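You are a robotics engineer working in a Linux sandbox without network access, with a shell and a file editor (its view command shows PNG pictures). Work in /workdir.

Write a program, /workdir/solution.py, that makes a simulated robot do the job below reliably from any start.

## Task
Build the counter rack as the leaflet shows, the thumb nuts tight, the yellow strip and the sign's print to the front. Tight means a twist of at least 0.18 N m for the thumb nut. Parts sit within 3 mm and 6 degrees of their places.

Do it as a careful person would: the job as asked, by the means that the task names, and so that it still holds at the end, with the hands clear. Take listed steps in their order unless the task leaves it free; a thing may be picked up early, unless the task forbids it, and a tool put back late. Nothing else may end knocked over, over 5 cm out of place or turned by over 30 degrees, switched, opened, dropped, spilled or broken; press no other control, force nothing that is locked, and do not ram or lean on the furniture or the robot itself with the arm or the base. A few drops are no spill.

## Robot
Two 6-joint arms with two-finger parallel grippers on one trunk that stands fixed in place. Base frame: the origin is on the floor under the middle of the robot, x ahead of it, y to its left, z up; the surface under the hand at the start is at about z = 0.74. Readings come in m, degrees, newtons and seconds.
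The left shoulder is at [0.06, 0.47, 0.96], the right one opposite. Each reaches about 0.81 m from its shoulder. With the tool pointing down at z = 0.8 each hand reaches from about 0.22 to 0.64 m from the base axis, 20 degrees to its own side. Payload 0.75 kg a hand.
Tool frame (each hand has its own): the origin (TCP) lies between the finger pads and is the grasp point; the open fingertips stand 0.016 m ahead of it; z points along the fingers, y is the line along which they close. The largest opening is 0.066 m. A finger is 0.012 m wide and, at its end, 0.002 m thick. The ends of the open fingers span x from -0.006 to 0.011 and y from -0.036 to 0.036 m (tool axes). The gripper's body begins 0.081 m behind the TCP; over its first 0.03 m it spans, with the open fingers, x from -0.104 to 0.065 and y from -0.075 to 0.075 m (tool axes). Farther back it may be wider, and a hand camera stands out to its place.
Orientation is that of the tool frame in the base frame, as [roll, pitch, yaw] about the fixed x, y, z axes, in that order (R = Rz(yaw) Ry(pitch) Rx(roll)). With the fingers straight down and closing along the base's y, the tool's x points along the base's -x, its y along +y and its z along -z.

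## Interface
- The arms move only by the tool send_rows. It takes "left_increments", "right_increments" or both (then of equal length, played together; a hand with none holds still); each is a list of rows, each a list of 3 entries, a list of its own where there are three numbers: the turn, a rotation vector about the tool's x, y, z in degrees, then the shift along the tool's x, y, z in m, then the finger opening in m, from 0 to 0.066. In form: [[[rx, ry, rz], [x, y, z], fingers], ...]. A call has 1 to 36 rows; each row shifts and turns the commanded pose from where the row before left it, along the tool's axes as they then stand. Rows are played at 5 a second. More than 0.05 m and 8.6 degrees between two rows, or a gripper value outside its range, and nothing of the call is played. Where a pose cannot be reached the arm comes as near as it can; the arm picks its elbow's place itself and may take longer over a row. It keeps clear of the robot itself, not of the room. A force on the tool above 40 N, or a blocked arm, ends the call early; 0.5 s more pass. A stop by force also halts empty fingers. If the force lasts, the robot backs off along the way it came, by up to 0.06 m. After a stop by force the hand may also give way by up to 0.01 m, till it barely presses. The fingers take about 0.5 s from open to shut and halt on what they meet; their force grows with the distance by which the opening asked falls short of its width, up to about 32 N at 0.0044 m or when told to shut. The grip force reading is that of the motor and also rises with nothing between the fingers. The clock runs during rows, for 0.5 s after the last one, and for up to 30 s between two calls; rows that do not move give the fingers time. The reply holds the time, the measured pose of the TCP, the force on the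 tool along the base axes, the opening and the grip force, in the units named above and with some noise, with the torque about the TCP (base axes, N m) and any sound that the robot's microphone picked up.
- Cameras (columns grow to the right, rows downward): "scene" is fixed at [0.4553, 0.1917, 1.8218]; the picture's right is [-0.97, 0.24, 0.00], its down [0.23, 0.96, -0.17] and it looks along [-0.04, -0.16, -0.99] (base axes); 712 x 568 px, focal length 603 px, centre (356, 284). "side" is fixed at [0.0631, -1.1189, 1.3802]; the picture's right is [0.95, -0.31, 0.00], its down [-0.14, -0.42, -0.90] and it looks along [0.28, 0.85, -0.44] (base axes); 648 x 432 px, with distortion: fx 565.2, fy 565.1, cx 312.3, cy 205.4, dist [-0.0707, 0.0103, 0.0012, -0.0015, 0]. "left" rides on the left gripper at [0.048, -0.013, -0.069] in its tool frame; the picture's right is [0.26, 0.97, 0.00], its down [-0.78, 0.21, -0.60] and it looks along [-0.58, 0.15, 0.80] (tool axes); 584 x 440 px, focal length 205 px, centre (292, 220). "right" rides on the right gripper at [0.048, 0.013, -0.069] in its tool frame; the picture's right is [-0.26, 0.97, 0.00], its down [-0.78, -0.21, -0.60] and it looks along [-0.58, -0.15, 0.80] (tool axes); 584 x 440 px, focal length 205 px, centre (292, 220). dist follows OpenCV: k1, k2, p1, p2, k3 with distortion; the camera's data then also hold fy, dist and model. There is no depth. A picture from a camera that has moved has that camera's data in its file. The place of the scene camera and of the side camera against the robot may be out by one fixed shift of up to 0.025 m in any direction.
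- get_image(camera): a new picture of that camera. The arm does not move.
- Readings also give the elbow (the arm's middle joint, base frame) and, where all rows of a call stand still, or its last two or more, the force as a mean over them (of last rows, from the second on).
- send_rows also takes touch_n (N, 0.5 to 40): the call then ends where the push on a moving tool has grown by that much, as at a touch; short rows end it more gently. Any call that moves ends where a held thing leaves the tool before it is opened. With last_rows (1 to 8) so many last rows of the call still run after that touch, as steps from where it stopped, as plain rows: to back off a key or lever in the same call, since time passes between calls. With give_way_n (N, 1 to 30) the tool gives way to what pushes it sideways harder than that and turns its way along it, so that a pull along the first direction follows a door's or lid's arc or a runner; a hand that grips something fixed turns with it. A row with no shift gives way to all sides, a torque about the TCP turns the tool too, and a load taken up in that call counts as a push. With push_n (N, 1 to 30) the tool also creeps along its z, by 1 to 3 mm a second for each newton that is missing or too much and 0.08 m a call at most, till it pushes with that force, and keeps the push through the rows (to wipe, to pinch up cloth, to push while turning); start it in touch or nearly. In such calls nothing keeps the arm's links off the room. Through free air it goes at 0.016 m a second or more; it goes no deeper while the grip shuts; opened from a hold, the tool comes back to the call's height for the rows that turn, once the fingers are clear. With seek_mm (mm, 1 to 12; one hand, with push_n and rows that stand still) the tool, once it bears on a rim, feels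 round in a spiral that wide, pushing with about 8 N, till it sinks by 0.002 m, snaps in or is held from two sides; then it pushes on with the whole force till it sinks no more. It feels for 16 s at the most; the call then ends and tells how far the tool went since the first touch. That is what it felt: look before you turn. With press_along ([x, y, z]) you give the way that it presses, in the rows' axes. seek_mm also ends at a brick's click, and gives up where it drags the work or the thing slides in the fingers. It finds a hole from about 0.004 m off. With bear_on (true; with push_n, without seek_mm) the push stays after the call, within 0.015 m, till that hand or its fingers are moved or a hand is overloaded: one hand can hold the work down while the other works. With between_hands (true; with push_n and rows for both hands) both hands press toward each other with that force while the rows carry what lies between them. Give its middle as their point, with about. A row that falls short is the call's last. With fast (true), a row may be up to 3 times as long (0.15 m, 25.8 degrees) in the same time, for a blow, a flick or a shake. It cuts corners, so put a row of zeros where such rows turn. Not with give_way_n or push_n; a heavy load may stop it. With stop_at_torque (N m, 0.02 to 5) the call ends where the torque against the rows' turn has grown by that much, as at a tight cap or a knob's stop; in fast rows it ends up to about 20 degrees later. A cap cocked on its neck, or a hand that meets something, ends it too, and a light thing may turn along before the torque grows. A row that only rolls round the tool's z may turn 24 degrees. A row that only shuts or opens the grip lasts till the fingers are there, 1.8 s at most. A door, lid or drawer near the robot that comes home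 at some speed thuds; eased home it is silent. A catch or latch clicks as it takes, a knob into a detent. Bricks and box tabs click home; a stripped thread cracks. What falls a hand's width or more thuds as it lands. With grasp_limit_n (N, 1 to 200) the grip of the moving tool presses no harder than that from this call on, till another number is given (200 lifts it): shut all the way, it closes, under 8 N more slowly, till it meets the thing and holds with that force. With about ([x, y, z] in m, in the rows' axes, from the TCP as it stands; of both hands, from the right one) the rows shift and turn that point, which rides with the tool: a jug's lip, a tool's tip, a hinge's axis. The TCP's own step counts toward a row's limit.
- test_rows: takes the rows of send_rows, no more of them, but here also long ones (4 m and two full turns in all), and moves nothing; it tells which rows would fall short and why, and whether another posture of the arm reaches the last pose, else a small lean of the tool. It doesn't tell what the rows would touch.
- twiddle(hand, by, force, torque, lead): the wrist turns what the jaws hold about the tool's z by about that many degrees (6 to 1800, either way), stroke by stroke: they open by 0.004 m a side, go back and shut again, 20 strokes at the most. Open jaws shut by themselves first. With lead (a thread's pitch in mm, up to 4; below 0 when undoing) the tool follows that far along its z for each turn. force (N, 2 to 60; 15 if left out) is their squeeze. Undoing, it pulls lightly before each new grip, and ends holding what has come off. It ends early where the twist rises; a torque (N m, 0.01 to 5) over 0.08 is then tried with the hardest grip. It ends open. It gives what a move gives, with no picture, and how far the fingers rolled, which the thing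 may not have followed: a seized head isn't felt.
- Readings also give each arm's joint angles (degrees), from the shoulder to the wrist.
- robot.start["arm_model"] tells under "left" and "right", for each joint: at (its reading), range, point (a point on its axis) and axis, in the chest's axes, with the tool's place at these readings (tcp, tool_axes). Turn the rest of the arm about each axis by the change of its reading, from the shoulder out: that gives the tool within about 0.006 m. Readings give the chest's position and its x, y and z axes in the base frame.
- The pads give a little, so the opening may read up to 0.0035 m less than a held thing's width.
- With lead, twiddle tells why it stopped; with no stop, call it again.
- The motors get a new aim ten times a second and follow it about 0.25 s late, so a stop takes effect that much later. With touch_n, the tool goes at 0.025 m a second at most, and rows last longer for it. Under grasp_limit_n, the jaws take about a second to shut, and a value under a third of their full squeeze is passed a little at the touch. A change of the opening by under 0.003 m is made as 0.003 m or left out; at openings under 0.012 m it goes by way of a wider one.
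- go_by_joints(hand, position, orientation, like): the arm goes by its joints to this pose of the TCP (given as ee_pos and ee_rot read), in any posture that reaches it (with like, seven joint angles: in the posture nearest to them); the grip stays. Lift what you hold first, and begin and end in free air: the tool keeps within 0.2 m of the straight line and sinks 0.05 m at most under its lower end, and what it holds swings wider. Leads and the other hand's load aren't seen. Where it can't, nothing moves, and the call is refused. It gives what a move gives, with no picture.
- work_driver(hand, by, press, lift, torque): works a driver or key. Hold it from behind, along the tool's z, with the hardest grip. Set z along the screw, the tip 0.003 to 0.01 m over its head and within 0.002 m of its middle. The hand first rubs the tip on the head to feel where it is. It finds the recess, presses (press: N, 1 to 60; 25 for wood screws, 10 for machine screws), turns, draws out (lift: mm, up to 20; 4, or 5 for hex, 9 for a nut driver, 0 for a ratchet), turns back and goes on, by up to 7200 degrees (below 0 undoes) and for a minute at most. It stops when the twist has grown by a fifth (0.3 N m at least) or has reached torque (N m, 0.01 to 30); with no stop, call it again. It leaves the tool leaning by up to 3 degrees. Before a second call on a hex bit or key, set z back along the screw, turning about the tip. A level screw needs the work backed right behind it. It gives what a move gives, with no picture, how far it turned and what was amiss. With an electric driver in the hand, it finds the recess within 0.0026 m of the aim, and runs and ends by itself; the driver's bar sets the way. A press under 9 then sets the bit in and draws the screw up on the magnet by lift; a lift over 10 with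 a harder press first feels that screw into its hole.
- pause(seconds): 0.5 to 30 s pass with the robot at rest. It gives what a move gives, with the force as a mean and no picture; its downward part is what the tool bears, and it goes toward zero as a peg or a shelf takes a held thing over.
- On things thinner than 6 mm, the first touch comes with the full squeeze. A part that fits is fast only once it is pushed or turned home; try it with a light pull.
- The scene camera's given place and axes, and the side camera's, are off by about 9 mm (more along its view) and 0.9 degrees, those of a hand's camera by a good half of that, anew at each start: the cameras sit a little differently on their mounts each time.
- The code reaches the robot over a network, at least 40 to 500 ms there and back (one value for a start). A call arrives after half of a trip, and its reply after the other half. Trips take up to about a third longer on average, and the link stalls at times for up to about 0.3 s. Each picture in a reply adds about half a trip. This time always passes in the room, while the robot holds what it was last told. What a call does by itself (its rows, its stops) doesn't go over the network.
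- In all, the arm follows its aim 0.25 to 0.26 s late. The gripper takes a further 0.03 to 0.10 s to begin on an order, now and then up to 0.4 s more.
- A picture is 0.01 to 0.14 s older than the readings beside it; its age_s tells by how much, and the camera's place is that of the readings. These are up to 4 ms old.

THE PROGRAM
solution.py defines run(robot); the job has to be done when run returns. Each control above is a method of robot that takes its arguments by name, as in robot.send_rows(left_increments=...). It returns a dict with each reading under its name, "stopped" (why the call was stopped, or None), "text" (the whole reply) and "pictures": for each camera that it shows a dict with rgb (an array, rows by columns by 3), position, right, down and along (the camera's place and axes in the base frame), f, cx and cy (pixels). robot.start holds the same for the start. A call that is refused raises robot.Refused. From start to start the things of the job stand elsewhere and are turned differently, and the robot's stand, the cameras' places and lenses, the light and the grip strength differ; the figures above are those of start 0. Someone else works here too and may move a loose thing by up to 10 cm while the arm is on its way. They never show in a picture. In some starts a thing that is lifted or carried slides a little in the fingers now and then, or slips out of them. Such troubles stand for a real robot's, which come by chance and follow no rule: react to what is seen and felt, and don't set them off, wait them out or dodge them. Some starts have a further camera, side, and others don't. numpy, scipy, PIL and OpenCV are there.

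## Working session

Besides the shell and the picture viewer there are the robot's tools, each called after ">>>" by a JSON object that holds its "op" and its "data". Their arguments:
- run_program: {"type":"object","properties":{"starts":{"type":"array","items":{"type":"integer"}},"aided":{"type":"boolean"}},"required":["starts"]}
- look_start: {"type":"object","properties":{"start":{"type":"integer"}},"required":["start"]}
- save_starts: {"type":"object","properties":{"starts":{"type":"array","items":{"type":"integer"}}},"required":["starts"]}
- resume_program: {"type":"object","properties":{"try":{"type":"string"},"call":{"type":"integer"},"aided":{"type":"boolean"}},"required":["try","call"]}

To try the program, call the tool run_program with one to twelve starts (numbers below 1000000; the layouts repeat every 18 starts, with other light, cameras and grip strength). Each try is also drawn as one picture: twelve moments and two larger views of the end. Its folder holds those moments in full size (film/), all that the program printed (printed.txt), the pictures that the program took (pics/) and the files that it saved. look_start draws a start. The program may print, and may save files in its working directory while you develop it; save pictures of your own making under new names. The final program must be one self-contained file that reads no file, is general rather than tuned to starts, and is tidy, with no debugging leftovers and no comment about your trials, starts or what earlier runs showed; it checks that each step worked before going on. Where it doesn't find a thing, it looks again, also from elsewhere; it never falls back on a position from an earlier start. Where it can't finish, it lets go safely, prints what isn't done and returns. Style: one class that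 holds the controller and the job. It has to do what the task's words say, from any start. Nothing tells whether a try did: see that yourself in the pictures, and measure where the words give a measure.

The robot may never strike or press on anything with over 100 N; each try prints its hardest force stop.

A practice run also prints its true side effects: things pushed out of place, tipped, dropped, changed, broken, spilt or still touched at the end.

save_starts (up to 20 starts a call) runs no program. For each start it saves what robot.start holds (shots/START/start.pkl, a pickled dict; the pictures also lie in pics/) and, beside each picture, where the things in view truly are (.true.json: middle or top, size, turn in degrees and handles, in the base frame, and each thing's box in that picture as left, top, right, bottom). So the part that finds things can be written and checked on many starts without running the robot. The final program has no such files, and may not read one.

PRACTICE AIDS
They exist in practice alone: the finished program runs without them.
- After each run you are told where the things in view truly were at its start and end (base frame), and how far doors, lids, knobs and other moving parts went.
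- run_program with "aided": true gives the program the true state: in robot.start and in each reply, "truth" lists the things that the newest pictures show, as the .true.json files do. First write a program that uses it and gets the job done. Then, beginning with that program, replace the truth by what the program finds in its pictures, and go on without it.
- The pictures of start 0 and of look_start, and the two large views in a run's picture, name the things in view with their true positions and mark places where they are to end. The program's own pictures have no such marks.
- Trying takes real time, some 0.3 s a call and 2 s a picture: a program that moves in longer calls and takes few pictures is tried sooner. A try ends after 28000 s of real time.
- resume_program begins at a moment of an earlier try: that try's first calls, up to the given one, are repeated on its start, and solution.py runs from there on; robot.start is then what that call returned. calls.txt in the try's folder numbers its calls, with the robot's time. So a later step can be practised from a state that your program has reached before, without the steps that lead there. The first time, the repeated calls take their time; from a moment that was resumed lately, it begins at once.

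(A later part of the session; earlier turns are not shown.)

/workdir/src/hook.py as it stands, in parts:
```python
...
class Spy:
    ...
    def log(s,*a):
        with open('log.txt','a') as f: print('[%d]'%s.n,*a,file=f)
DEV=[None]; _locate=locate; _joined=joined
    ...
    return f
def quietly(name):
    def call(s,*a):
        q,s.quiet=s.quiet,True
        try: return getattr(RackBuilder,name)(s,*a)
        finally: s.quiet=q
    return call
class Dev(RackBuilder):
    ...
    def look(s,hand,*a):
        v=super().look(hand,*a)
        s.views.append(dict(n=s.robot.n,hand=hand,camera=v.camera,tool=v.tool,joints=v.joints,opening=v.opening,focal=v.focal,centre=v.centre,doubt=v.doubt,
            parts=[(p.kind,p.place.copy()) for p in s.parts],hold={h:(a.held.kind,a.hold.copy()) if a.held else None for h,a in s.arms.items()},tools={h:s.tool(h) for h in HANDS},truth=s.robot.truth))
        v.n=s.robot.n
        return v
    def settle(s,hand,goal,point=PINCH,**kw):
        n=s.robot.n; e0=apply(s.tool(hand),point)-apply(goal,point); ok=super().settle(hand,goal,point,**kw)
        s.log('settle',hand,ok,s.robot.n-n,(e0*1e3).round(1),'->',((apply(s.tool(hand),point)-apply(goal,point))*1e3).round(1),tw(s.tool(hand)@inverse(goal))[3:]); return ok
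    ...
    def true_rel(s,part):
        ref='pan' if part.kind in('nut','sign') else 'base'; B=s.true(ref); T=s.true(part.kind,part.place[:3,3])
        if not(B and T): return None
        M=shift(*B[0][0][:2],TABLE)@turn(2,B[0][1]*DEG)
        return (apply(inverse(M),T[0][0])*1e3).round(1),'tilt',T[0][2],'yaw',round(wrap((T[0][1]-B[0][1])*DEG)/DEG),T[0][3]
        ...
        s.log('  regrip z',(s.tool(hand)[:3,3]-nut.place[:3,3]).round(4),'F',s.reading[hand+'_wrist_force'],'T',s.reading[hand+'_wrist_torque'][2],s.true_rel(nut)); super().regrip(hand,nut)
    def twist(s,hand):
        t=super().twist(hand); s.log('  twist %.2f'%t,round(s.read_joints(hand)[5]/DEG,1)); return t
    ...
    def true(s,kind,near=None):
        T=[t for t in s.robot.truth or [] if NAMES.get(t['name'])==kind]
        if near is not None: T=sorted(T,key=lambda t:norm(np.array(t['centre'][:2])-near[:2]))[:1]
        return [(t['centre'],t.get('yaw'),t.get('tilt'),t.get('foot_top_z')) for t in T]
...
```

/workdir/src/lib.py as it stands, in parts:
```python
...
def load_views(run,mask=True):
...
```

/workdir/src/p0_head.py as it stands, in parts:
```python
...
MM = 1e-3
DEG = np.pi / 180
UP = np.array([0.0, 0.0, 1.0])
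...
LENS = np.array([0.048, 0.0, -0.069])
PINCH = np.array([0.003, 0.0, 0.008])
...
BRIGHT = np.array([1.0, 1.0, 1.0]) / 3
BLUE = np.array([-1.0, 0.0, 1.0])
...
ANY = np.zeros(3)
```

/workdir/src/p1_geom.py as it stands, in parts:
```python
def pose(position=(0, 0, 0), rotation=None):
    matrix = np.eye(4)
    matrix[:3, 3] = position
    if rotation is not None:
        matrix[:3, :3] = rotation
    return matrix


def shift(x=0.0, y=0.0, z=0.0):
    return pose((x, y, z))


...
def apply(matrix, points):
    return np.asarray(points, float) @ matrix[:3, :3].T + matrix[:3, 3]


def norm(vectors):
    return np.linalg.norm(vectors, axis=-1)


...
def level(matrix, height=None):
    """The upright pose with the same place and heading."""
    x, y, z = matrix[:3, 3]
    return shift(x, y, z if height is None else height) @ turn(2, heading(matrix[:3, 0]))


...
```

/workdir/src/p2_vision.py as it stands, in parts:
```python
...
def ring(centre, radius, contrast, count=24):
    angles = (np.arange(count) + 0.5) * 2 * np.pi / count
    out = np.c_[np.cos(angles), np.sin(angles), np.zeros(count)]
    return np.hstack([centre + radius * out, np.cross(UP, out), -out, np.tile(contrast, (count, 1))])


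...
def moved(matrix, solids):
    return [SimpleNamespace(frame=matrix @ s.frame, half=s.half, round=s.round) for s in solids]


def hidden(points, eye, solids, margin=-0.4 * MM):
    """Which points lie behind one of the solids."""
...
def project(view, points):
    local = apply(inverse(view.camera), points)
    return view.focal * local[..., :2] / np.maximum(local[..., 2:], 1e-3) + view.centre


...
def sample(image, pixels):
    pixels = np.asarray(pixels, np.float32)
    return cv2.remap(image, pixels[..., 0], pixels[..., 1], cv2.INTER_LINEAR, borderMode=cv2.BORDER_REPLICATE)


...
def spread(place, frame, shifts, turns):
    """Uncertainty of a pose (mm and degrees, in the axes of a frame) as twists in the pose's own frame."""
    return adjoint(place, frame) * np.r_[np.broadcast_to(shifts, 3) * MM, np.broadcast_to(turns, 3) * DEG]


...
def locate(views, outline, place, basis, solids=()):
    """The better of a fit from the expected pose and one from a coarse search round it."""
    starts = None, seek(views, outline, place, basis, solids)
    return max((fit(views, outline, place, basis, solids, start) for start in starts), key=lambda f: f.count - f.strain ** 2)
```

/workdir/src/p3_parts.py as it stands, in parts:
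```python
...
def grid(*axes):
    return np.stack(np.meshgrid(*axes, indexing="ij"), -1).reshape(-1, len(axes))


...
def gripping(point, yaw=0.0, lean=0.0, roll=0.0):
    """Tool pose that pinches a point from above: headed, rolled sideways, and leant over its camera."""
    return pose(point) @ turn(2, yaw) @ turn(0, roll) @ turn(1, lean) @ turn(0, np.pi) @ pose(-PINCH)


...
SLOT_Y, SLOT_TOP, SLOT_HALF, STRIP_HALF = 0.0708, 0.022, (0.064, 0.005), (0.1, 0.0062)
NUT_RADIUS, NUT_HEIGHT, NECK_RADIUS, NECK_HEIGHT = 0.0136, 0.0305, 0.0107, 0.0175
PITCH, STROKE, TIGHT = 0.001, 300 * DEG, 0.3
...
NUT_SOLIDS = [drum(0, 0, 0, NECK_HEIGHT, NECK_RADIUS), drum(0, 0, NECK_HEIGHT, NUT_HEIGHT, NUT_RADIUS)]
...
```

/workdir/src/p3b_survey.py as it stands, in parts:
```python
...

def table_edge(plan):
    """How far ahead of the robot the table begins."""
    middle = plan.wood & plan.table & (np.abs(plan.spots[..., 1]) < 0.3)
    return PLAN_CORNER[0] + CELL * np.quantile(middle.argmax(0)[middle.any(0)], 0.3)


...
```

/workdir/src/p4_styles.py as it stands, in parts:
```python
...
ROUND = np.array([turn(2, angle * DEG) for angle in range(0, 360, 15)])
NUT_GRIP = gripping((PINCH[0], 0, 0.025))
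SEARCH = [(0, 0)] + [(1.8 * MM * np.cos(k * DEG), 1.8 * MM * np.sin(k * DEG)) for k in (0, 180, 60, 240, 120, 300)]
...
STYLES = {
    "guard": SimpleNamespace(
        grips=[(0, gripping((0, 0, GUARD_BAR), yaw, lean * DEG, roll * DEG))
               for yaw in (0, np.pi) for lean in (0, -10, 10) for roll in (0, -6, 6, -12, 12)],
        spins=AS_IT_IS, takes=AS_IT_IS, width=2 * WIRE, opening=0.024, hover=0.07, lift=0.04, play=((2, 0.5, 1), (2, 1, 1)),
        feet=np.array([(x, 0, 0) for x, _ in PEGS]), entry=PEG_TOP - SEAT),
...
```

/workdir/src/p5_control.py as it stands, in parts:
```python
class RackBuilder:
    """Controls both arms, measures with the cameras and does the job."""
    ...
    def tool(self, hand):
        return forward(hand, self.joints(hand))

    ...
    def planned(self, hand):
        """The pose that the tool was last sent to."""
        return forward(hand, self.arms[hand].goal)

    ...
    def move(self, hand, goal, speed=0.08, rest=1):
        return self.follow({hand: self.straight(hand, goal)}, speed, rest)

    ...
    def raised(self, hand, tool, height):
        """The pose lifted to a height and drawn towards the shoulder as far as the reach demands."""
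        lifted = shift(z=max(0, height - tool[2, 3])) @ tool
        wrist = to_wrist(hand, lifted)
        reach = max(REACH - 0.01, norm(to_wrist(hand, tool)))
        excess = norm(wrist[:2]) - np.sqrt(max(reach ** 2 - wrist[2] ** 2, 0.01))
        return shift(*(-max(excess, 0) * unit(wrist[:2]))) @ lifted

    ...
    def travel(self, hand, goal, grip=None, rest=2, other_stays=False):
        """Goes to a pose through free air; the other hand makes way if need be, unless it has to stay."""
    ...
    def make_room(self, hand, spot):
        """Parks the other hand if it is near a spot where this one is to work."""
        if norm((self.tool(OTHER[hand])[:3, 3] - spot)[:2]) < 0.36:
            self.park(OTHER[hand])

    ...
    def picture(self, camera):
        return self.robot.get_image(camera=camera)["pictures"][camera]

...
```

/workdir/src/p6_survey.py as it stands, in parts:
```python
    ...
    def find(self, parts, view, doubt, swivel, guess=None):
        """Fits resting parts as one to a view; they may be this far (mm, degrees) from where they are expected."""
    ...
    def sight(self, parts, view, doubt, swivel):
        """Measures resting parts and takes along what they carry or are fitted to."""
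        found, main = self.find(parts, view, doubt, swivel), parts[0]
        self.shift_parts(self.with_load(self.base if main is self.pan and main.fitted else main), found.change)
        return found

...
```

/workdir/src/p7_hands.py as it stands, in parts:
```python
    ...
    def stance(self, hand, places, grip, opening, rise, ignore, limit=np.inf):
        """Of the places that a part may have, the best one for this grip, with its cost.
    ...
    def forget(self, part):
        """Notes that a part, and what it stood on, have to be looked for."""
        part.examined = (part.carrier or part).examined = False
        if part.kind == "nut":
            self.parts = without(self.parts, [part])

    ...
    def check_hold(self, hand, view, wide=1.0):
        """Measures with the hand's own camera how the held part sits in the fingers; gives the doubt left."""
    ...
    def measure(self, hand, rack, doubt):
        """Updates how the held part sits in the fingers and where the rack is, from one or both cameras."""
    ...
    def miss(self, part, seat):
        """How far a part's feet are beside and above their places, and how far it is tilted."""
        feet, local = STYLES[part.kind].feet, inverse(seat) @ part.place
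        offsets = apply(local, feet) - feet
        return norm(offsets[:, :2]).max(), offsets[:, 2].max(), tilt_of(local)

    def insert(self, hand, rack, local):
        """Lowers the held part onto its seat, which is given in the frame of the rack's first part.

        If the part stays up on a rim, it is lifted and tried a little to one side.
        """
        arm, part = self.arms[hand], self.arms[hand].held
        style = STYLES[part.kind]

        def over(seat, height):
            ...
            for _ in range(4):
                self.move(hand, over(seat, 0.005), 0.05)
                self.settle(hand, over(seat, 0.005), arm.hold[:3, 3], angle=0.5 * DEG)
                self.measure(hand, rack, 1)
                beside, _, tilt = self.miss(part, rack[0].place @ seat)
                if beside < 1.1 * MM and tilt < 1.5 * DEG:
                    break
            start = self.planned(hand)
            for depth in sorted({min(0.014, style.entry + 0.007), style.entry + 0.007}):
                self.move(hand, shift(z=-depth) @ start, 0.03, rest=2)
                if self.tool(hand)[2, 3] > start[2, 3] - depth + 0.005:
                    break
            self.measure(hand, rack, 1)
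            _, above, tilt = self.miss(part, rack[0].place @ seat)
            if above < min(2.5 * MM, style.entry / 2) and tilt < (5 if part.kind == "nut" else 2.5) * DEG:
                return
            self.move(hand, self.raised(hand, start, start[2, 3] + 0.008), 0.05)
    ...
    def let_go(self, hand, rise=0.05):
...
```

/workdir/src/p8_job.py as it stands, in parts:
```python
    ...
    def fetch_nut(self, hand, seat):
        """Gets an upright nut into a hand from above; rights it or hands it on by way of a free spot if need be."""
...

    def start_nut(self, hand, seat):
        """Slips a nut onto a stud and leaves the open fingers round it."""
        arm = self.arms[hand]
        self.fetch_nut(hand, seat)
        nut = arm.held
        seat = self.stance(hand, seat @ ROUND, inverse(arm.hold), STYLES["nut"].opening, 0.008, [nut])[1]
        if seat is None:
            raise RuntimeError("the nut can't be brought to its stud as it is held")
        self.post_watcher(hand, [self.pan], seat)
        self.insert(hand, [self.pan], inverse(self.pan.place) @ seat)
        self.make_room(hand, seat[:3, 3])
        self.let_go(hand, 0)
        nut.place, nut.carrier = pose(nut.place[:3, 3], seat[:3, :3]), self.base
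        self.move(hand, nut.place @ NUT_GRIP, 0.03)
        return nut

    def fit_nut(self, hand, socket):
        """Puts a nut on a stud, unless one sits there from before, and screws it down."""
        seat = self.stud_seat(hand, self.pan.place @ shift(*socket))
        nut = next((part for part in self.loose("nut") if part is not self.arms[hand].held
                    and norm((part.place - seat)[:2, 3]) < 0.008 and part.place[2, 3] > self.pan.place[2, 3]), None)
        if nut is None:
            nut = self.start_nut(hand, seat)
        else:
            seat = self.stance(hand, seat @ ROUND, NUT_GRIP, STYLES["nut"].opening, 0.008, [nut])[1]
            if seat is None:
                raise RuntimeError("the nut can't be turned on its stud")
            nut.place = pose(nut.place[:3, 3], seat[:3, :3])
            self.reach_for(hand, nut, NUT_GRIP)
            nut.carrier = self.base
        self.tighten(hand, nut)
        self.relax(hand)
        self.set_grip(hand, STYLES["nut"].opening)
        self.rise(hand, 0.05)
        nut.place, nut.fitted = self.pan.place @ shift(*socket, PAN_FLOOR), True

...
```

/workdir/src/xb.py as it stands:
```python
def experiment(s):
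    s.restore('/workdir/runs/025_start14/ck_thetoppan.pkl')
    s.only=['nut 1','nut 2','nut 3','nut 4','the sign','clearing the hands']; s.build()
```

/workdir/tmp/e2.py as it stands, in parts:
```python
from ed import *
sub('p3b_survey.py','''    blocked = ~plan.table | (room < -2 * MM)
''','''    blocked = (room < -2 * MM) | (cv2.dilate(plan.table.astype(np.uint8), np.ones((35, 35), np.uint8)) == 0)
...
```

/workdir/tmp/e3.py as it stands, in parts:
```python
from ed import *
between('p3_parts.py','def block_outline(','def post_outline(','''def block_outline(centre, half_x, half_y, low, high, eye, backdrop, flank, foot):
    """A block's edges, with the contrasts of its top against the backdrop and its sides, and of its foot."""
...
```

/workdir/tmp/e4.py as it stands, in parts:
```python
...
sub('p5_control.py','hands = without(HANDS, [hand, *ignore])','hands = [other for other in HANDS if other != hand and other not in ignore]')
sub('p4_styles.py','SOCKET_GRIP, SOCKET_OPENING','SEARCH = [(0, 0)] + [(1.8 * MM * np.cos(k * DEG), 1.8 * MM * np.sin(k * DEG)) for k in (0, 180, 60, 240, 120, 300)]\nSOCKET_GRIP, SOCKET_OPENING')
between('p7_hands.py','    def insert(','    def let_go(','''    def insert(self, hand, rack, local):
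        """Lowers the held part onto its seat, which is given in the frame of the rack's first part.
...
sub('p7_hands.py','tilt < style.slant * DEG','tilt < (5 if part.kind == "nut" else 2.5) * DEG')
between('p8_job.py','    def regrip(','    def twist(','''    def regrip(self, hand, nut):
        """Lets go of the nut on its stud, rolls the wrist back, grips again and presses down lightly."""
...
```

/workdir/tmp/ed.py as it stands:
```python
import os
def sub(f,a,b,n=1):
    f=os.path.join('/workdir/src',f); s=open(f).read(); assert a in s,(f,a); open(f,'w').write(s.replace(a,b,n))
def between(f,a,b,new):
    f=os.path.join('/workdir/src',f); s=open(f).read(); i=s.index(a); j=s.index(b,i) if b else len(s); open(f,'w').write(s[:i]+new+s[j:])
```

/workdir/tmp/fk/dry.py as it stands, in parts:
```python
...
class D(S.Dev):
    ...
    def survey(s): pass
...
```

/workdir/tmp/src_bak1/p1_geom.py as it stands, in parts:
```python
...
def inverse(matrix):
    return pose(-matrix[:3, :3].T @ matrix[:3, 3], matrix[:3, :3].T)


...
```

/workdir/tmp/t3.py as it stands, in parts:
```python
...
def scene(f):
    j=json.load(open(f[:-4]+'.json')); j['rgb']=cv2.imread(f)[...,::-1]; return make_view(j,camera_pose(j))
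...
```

View /workdir/tmp/a.png

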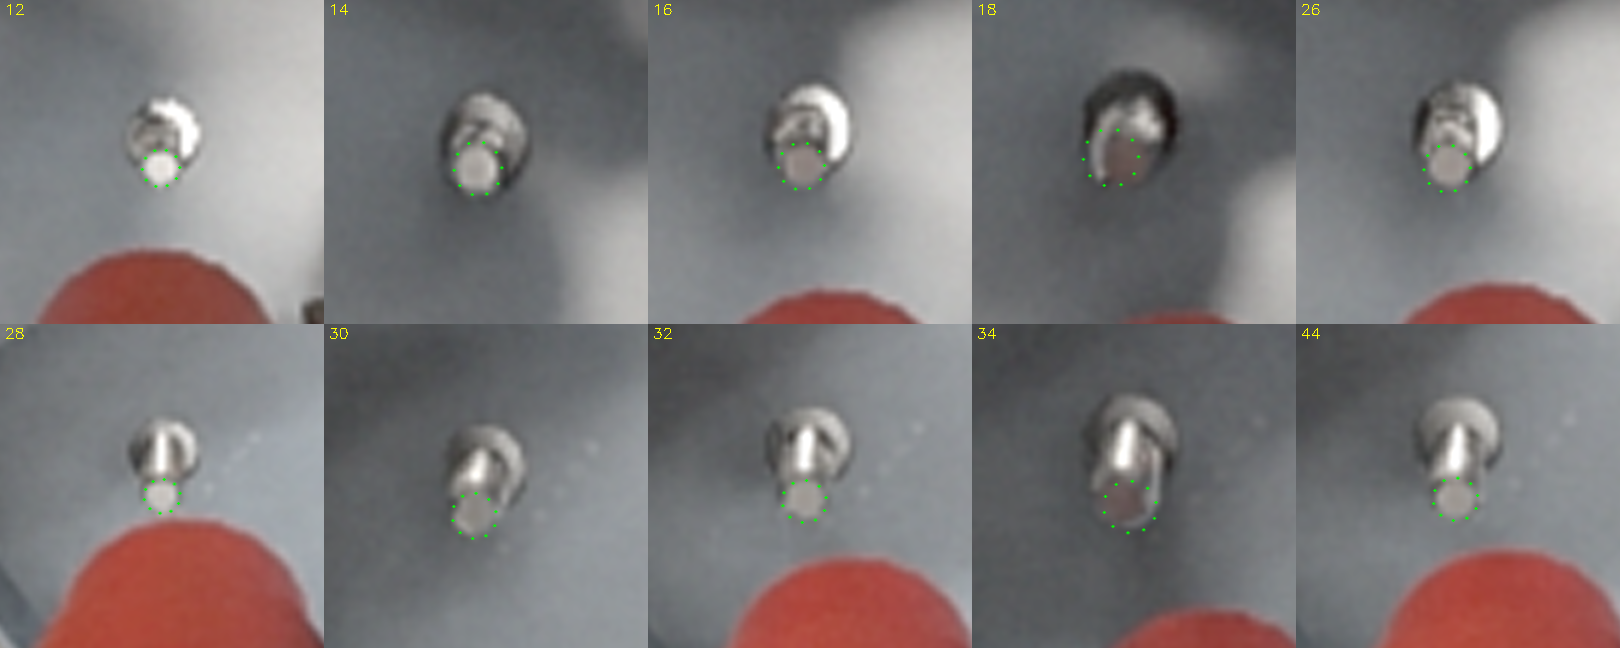

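```bash
cd /workdir/tmp; python3 - <<'E'
import sys; sys.path.insert(0,'/workdir/src')
import lib; from lib import *
t=json.load(open(glob.glob('/workdir/shots/14/pics/*scene.true.json')[0]))['things']; print([ (x['name'],x['size']) for x in t if 'nut' in x['name']][:1])
for run in ('026_start14','027_start14'):
  V=load_views(run)
  for v in V:
    if v.hold[v.hand] and v.hold[v.hand][0]=='nut' and v.n in (10,12,28,32,39,134,189,212,215):
        g=v.tool@v.hold[v.hand][1]; out=[]
        for dr,dn,dh in ((0,0,0),(-.25,-.25,0),(-.25,0,0),(0,-.25,0)):
            lib.NUT_RADIUS,lib.NECK_RADIUS=0.0136+dr*MM,0.0107+dn*MM
            f=locate([v],nut_outline,g,3*spread(g,v.tool@pose(PINCH),*STYLES['nut'].play))
            out.append((f.count,(apply(inverse(v.tool),f.place[:3,3])*1e3).round(1).tolist()))
        print(run[:3],v.n,out)
E
```

```text
[('thumb nut', [0.028, 0.028, 0.031])]
026 10 [(24, [3.2, 0.1, 30.1]), (22, [3.8, 0.2, 29.1]), (22, [3.4, 0.1, 29.2]), (24, [3.7, 0.2, 29.9])]
026 32 [(22, [-0.5, 0.2, 30.8]), (21, [0.0, -0.1, 30.0]), (21, [-0.3, 0.3, 29.9]), (21, [-0.2, -0.1, 30.8])]
026 39 [(20, [0.4, 0.2, 28.0]), (18, [-0.2, 0.1, 30.6]), (20, [0.4, 0.3, 28.1]), (18, [-0.4, 0.1, 31.1])]
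026 134 [(23, [-0.4, -0.0, 30.5]), (23, [0.1, -0.3, 29.9]), (23, [-0.4, -0.0, 30.5]), (22, [0.1, -0.2, 30.1])]
026 189 [(24, [4.7, -0.1, 31.7]), (23, [5.2, -0.1, 30.8]), (23, [4.9, -0.1, 30.9]), (24, [5.1, -0.1, 30.9])]
026 212 [(23, [0.4, 0.2, 31.0]), (22, [0.6, 0.1, 31.4]), (23, [0.3, 0.2, 31.6]), (22, [0.3, 0.1, 32.5])]
026 215 [(22, [0.5, -0.0, 30.9]), (22, [1.0, -0.2, 30.3]), (22, [0.7, -0.0, 30.4]), (22, [1.0, -0.1, 30.8])]
027 10 [(22, [-0.0, -0.1, 30.4]), (22, [0.6, 0.1, 29.4]), (22, [0.2, -0.1, 29.4]), (22, [0.3, 0.1, 30.3])]
027 12 [(22, [-0.4, -0.1, 30.4]), (22, [0.2, -0.0, 29.3]), (23, [-0.1, -0.1, 29.2]), (22, [-0.1, -0.1, 30.3])]
027 28 [(22, [-0.2, -0.0, 30.0]), (21, [0.4, 0.1, 28.9]), (21, [0.1, -0.0, 28.9]), (22, [0.1, 0.1, 29.9])]
027 32 [(22, [-0.1, 0.0, 29.9]), (21, [0.6, 0.1, 28.8]), (21, [0.2, 0.0, 28.7]), (22, [0.3, 0.1, 29.7])]
```

```bash
cd /workdir/tmp; cat > e40.py <<'E'
from ed import *
sub('p3_parts.py','0.0136, 0.0305, 0.0107, 0.0175','0.0133, 0.0305, 0.0105, 0.0175')
sub('p3b_survey.py','def table_edge(plan):','''def find_stud(view, near):
    """The middle of a stud's top, which is an even, light disc, on the level of a point near it."""
    steps, circle = np.arange(-4, 4.01, 0.1) * MM, ring(np.zeros(3), MM, ANY, 16)[:, :3]
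    spots, light = near + grid(steps, steps, [0]), (view.tone @ (BRIGHT - BLUE)).astype(np.float32)
    core, inner, outer = (sample(light, project(view, spots[:, None] + radius * circle)) for radius in (0.6, 1.6, 3))
    scores = np.tanh((inner - outer) / 0.15).mean(1) - 3 * np.hstack([core, inner]).std(1)
    return spots[np.argmax(scores - (norm(spots - near) / 0.01) ** 2)]


def table_edge(plan):''')
sub('p7_hands.py','''    def insert(self, hand, rack, local):''','''    def lower(self, hand, depths, slack):
        """Lowers the tool to one depth after another till it stays behind by this much; tells whether it does."""
        start = self.planned(hand)
        for depth in depths:
            self.move(hand, shift(z=-depth) @ start, 0.03, rest=2)
            if self.tool(hand)[2, 3] > start[2, 3] - depth + slack:
                return True
        return False

    def insert(self, hand, rack, local):''')
between('p7_hands.py','''            for depth in sorted({min(0.014''','''                return
''','''            self.lower(hand, (0.014, style.entry + 0.007), 0.005)
            self.measure(hand, rack, 1)
            _, above, tilt = self.miss(part, rack[0].place @ seat)
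            if above < 2.5 * MM and tilt < 2.5 * DEG:
''')
between('p8_job.py','    def start_nut(','    def fit_nut(','''    def look_past(self, hand, top, height):
        """A view of a stud's top from above, with the held nut drawn back as far as that takes."""
        arm = self.arms[hand]
        for back in np.arange(0, 0.04, 0.003):
            tool = top @ inverse(arm.hold) @ shift(-back)
            tool = self.raised(hand, tool, tool[2, 3] + height)
            if not hidden(top[None, :3, 3], apply(tool, LENS), moved(tool @ arm.hold, NUT_SOLIDS), 0.007)[0]:
                break
        self.travel(hand, tool)
        return self.look(hand)

    def dip(self, hand, top, depths):
        """Lowers the held nut onto a stud's top and beyond; gives the pose at which it comes to rest."""
        arm = self.arms[hand]
        over = shift(z=0.005) @ top @ inverse(arm.hold)
        self.move(hand, over, 0.05)
        self.settle(hand, over, arm.hold[:3, 3], across=0.5 * MM)
        self.lower(hand, 0.005 + np.array(depths), 0.003)
        return self.tool(hand) @ arm.hold

    def slip_on(self, hand, top):
        """Slips the held nut over a stud; gives where the stud's top is.

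        A first touch with the nut's rim tells the level at which the nut would only lie on the stud.
        """
        arm, view = self.arms[hand], self.look_past(hand, top, 0.055)
        self.check_hold(hand, view)
        found = self.sight([self.pan], view, 4, 1)
        if not found.seen:
            raise RuntimeError("the top pan isn't where it was")
        top = pose(find_stud(view, apply(found.change, top[:3, 3])), top[:3, :3])
        rim = 0.007 * arm.hold[1, :3]
        touch = apply(self.dip(hand, top @ pose(rim), (0.005, 0.009)), -rim)
        if abs(touch[2] - top[2, 3]) > 0.005:
            raise RuntimeError("the nut doesn't meet the stud")
        top[2, 3] = touch[2]
        for aside in SEARCH[:1] + SEARCH:
            self.move(hand, shift(z=0.008) @ self.tool(hand), 0.05)
            top[:3, 3] = find_stud(self.look_past(hand, top, 0.03), top[:3, 3])
            if 2.2 * MM < top[2, 3] - self.dip(hand, shift(*aside) @ top, [0.007])[2, 3] < 6 * MM:
                return top
        raise RuntimeError("the nut doesn't slip onto the stud")

    def start_nut(self, hand, seat):
        """Puts a nut on a stud and leaves the open fingers round it."""
        arm, entry = self.arms[hand], shift(z=STYLES["nut"].entry)
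        self.fetch_nut(hand, seat)
        nut = arm.held
        seat = self.stance(hand, seat @ ROUND, inverse(arm.hold), STYLES["nut"].opening, 0.008, [nut])[1]
        if seat is None:
            raise RuntimeError("the nut can't be brought to its stud as it is held")
        self.make_room(hand, seat[:3, 3])
        seat = inverse(entry) @ self.slip_on(hand, entry @ seat)
        self.let_go(hand, 0)
        nut.place, nut.carrier = seat, self.base
        self.move(hand, nut.place @ NUT_GRIP, 0.03)
        if not self.find([nut], self.look(hand), 1.5, 0).seen:
            self.forget(nut)
            raise RuntimeError("the nut doesn't stay on the stud")
        return nut

''')
sub('hook.py','    def twist(s,hand):','''    def dip(s,hand,top,depths):
        r=super().dip(hand,top,depths); s.robot.truth and s.picture(hand)
        s.log('DIP top',(top[:3,3]*1e3).round(1),'rest',((r-top)[:3,3]*1e3).round(1),'F',s.reading[hand+'_wrist_force'],s.true_rel(s.arms[hand].held)); return r
    def twist(s,hand):''')
sub('hook.py','def quietly(name):','''_find_stud=find_stud
def find_stud(view,near):
    p=_find_stud(view,near); s=DEV[0]; s.log('  stud',((p-near)*1e3).round(1)); u=project(view,p).astype(int)
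    im=cv2.resize(view.rgb[max(0,u[1]-30):u[1]+30,max(0,u[0]-30):u[0]+30,::-1],None,fx=5,fy=5,interpolation=cv2.INTER_CUBIC)
    for q in project(view,ring(p,2.4*MM,ANY,8)[:,:3]): cv2.circle(im,tuple(((q-np.maximum(u-30,0)+.5)*5).astype(int)),1,(0,255,0),-1)
    cv2.imwrite('s%03d.jpg'%view.n,im); return p
def quietly(name):''')
E
python3 e40.py; cd ../src; ./mk.sh xb.py; cat ../tmp/fk/dry.py; cat ../tmp/fk/all.sh
```

```text
built
# logic-only dry run: perfect motion and an oracle for vision
import sys,time,os,glob,json; sys.path[:0]=['/workdir','/workdir/src']
import numpy as np, solution as S, fake, lib
from types import SimpleNamespace as NS
S.lag=lambda q,w:np.zeros(6); S.Dev.draw=lambda *a:None; S.Dev.dump=lambda s:None; S.Dev.checkpoint=lambda s,n:None
def loc(v,o,p,b,so=()):
    flip=o.__name__[:3] in('bas','pan','sig') and getattr(loc,'last',None) is not None and loc.v is v[0] and loc.o==o.__name__ and (loc.last[:3,0]@p[:3,0])<0
    loc.last,loc.v,loc.o=p,v[0],o.__name__
    return NS(place=p,share=1,count=100,merit=100-flip,strain=0,doubt=S.spread(p,p,.2,.1),information=np.eye(6))
S.locate=loc
class D(S.Dev):
    def get_bearings(s):
        for h in S.HANDS: s.park(h)
        P,s.table_edge=lib.layout(s.n0); s.scene_fix=np.eye(4); s.table_spots=S.table_spots(S.make_plan(s.overhead(),.74))
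        for k in('base','pan','post board','sign board','leaflet'):
            p=s.of_kind(k)[0]; s.shift_parts(s.with_load(p),[q for q in P if q.kind==k][0].place@S.inverse(p.place))
        T={tuple(t['centre']):t for f in glob.glob(f'/workdir/shots/{s.n0}/pics/*.true.json') for t in json.load(open(f))['things'] if t['name']=='thumb nut'}
        for t in T.values(): s.parts.append(S.make_part('nut',S.pose(t['centre'])@S.turn(2,(90 if t['tilt']==106 else 0)*S.DEG)@S.turn(1,t['tilt']*S.DEG)@S.shift(z=-.01525)))
    def examine_nut(s,nut):
        if not nut.examined: s.close_look(nut,.15,8); s.close_look(nut,.15,40,50); nut.examined=True
    def opening(s,h): return s.arms[h].grip or .02
    def check_grip(s,h,p): pass
    def twist(s,h): return .35
    def survey(s): pass
    max_faults=0
class F(fake.Fake):
    k=0
    def send_rows(s,**kw):
        r=super().send_rows(**kw)
        if 'stop_at_torque' in kw:
            s.k+=1
            if s.k%8==0: r['stopped']='torque'
        s.t=getattr(s,'t',0)+.9+.2*len(kw.get('left_increments') or kw['right_increments']); r['t']=round(s.t); return r
for n in map(int,sys.argv[1:]):
    os.makedirs(str(n),exist_ok=True); os.chdir(str(n)); open('log.txt','w').close()
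    d=D(F(n)); d.n0=n; t=time.process_time(); print('== layout',n)
    try: d.build()
    except KeyboardInterrupt: pass
    print('calls',d.robot.n,'t',d.robot.t,'cpu',round(time.process_time()-t)); os.chdir('..')
cd /workdir/tmp/fk; (python3 dry.py 0 1 2 3 4 5 6 7 8 > a.txt 2>&1 & python3 dry.py 9 10 11 12 13 14 15 16 17 > b.txt 2>&1; wait); cat a.txt b.txt | grep -v tightened | paste -s | sed 's/==/\n/g' | cut -c1-200; grep -H -E "FAULT" */log.txt | cut -c1-220
```

```bash
cd /workdir/tmp; cat > e41.py <<'E'
from ed import *
between('p8_job.py','''        nut.place, nut.carrier = seat, self.base
''','''        return nut

''','''        nut.place, nut.carrier = shift(*(NUT_HEAD * (UP - seat[:3, 2]))) @ seat, self.base
        self.move(hand, nut.place @ NUT_GRIP, 0.03)
        view = self.look(hand)
        if not any(self.find([nut], view, 1.5, 0, guess).seen for guess in (level(seat), seat)):
            self.forget(nut)
            raise RuntimeError("the nut doesn't stay on the stud")
''')
sub('p4_styles.py','NUT_GRIP = gripping((PINCH[0], 0, 0.025))','NUT_GRIP = gripping((PINCH[0], 0, NUT_HEAD))')
sub('p3_parts.py','NUT_RADIUS, NUT_HEIGHT, NECK_RADIUS, NECK_HEIGHT = 0.0133, 0.0305,','NUT_RADIUS, NUT_HEIGHT, NUT_HEAD, NECK_RADIUS, NECK_HEIGHT = 0.0133, 0.0305, 0.025,')
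sub('/workdir/tmp/fk/dry.py','''    def survey(s): pass''','''    def survey(s): pass
    def dip(s,h,top,d): S.RackBuilder.dip(s,h,top,[0.002]); return S.shift(z=-.0035*(len(d)==1))@top''')
sub('/workdir/tmp/fk/dry.py','S.locate=loc','S.locate=loc; S.find_stud=lambda v,n:n')
E
python3 e41.py; cd ../src; ./mk.sh xa.py; cd ../tmp/fk; python3 dry.py 14 2; cd ../../src; ./mk.sh xb.py
```

```text
built
== layout 14
The rack is built.
calls 477 t 1024 cpu 18
== layout 2
The rack is built.
calls 499 t 1066 cpu 25
built
```

>>> {"op": "resume_program", "data": {"try": "025_start14", "call": 276, "aided": true}}

```text
start 14: the program ran to its end; ended at 1767 s after 549 calls; force stops 0; side effects: none; picture: runs/028_start14/film.png
truly, at the start (base frame, m): rack base middle [0.488, 0.13, 0.759], turned -90.0 degrees; top pan middle [0.421, 0.465, 0.751], turned -87.0 degrees; rack post middle [0.533, -0.071, 0.819], turned -90.0 degrees; rack post middle [0.533, -0.127, 0.819], turned -90.0 degrees; rack post middle [0.533, -0.183, 0.819], turned -90.0 degrees; rack post middle [0.533, -0.239, 0.819], turned -90.0 degrees; wire guard middle [0.554, 0.407, 0.779], turned -93.0 degrees; price sign middle [0.607, 0.404, 0.787], turned -93.0 degrees; thumb nut middle [0.45, -0.048, 0.765], turned 50.0 degrees; thumb nut middle [0.448, -0.127, 0.765], turned 90.0 degrees; thumb nut middle [0.448, -0.183, 0.765], turned 90.0 degrees; thumb nut middle [0.448, -0.239, 0.765], turned 90.0 degrees; sign board middle [0.579, 0.406, 0.757], turned -93.0 degrees
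truly, at the end (base frame, m): rack base middle [0.352, 0.098, 0.759], turned -89.0 degrees; top pan middle [0.353, 0.098, 0.892], turned -89.0 degrees; rack post middle [0.398, 0.194, 0.825], turned 119.0 degrees; rack post middle [0.303, 0.192, 0.825], turned 5.0 degrees; rack post middle [0.402, 0.004, 0.825], turned -92.0 degrees; rack post middle [0.306, 0.003, 0.825], turned -20.0 degrees; wire guard middle [0.284, 0.096, 0.785], turned -89.0 degrees; price sign middle [0.424, 0.099, 0.921], turned -89.0 degrees; thumb nut middle [0.304, 0.192, 0.899], turned 130.0 degrees; thumb nut middle [0.398, 0.194, 0.899], turned 46.0 degrees; thumb nut middle [0.306, 0.003, 0.899], turned 146.0 degrees; thumb nut middle [0.402, 0.004, 0.9], turned 131.0 degrees
nut 3: the fingers don't hold the nut
The rack is built.
real 2414 cpu 54 calls 549
```

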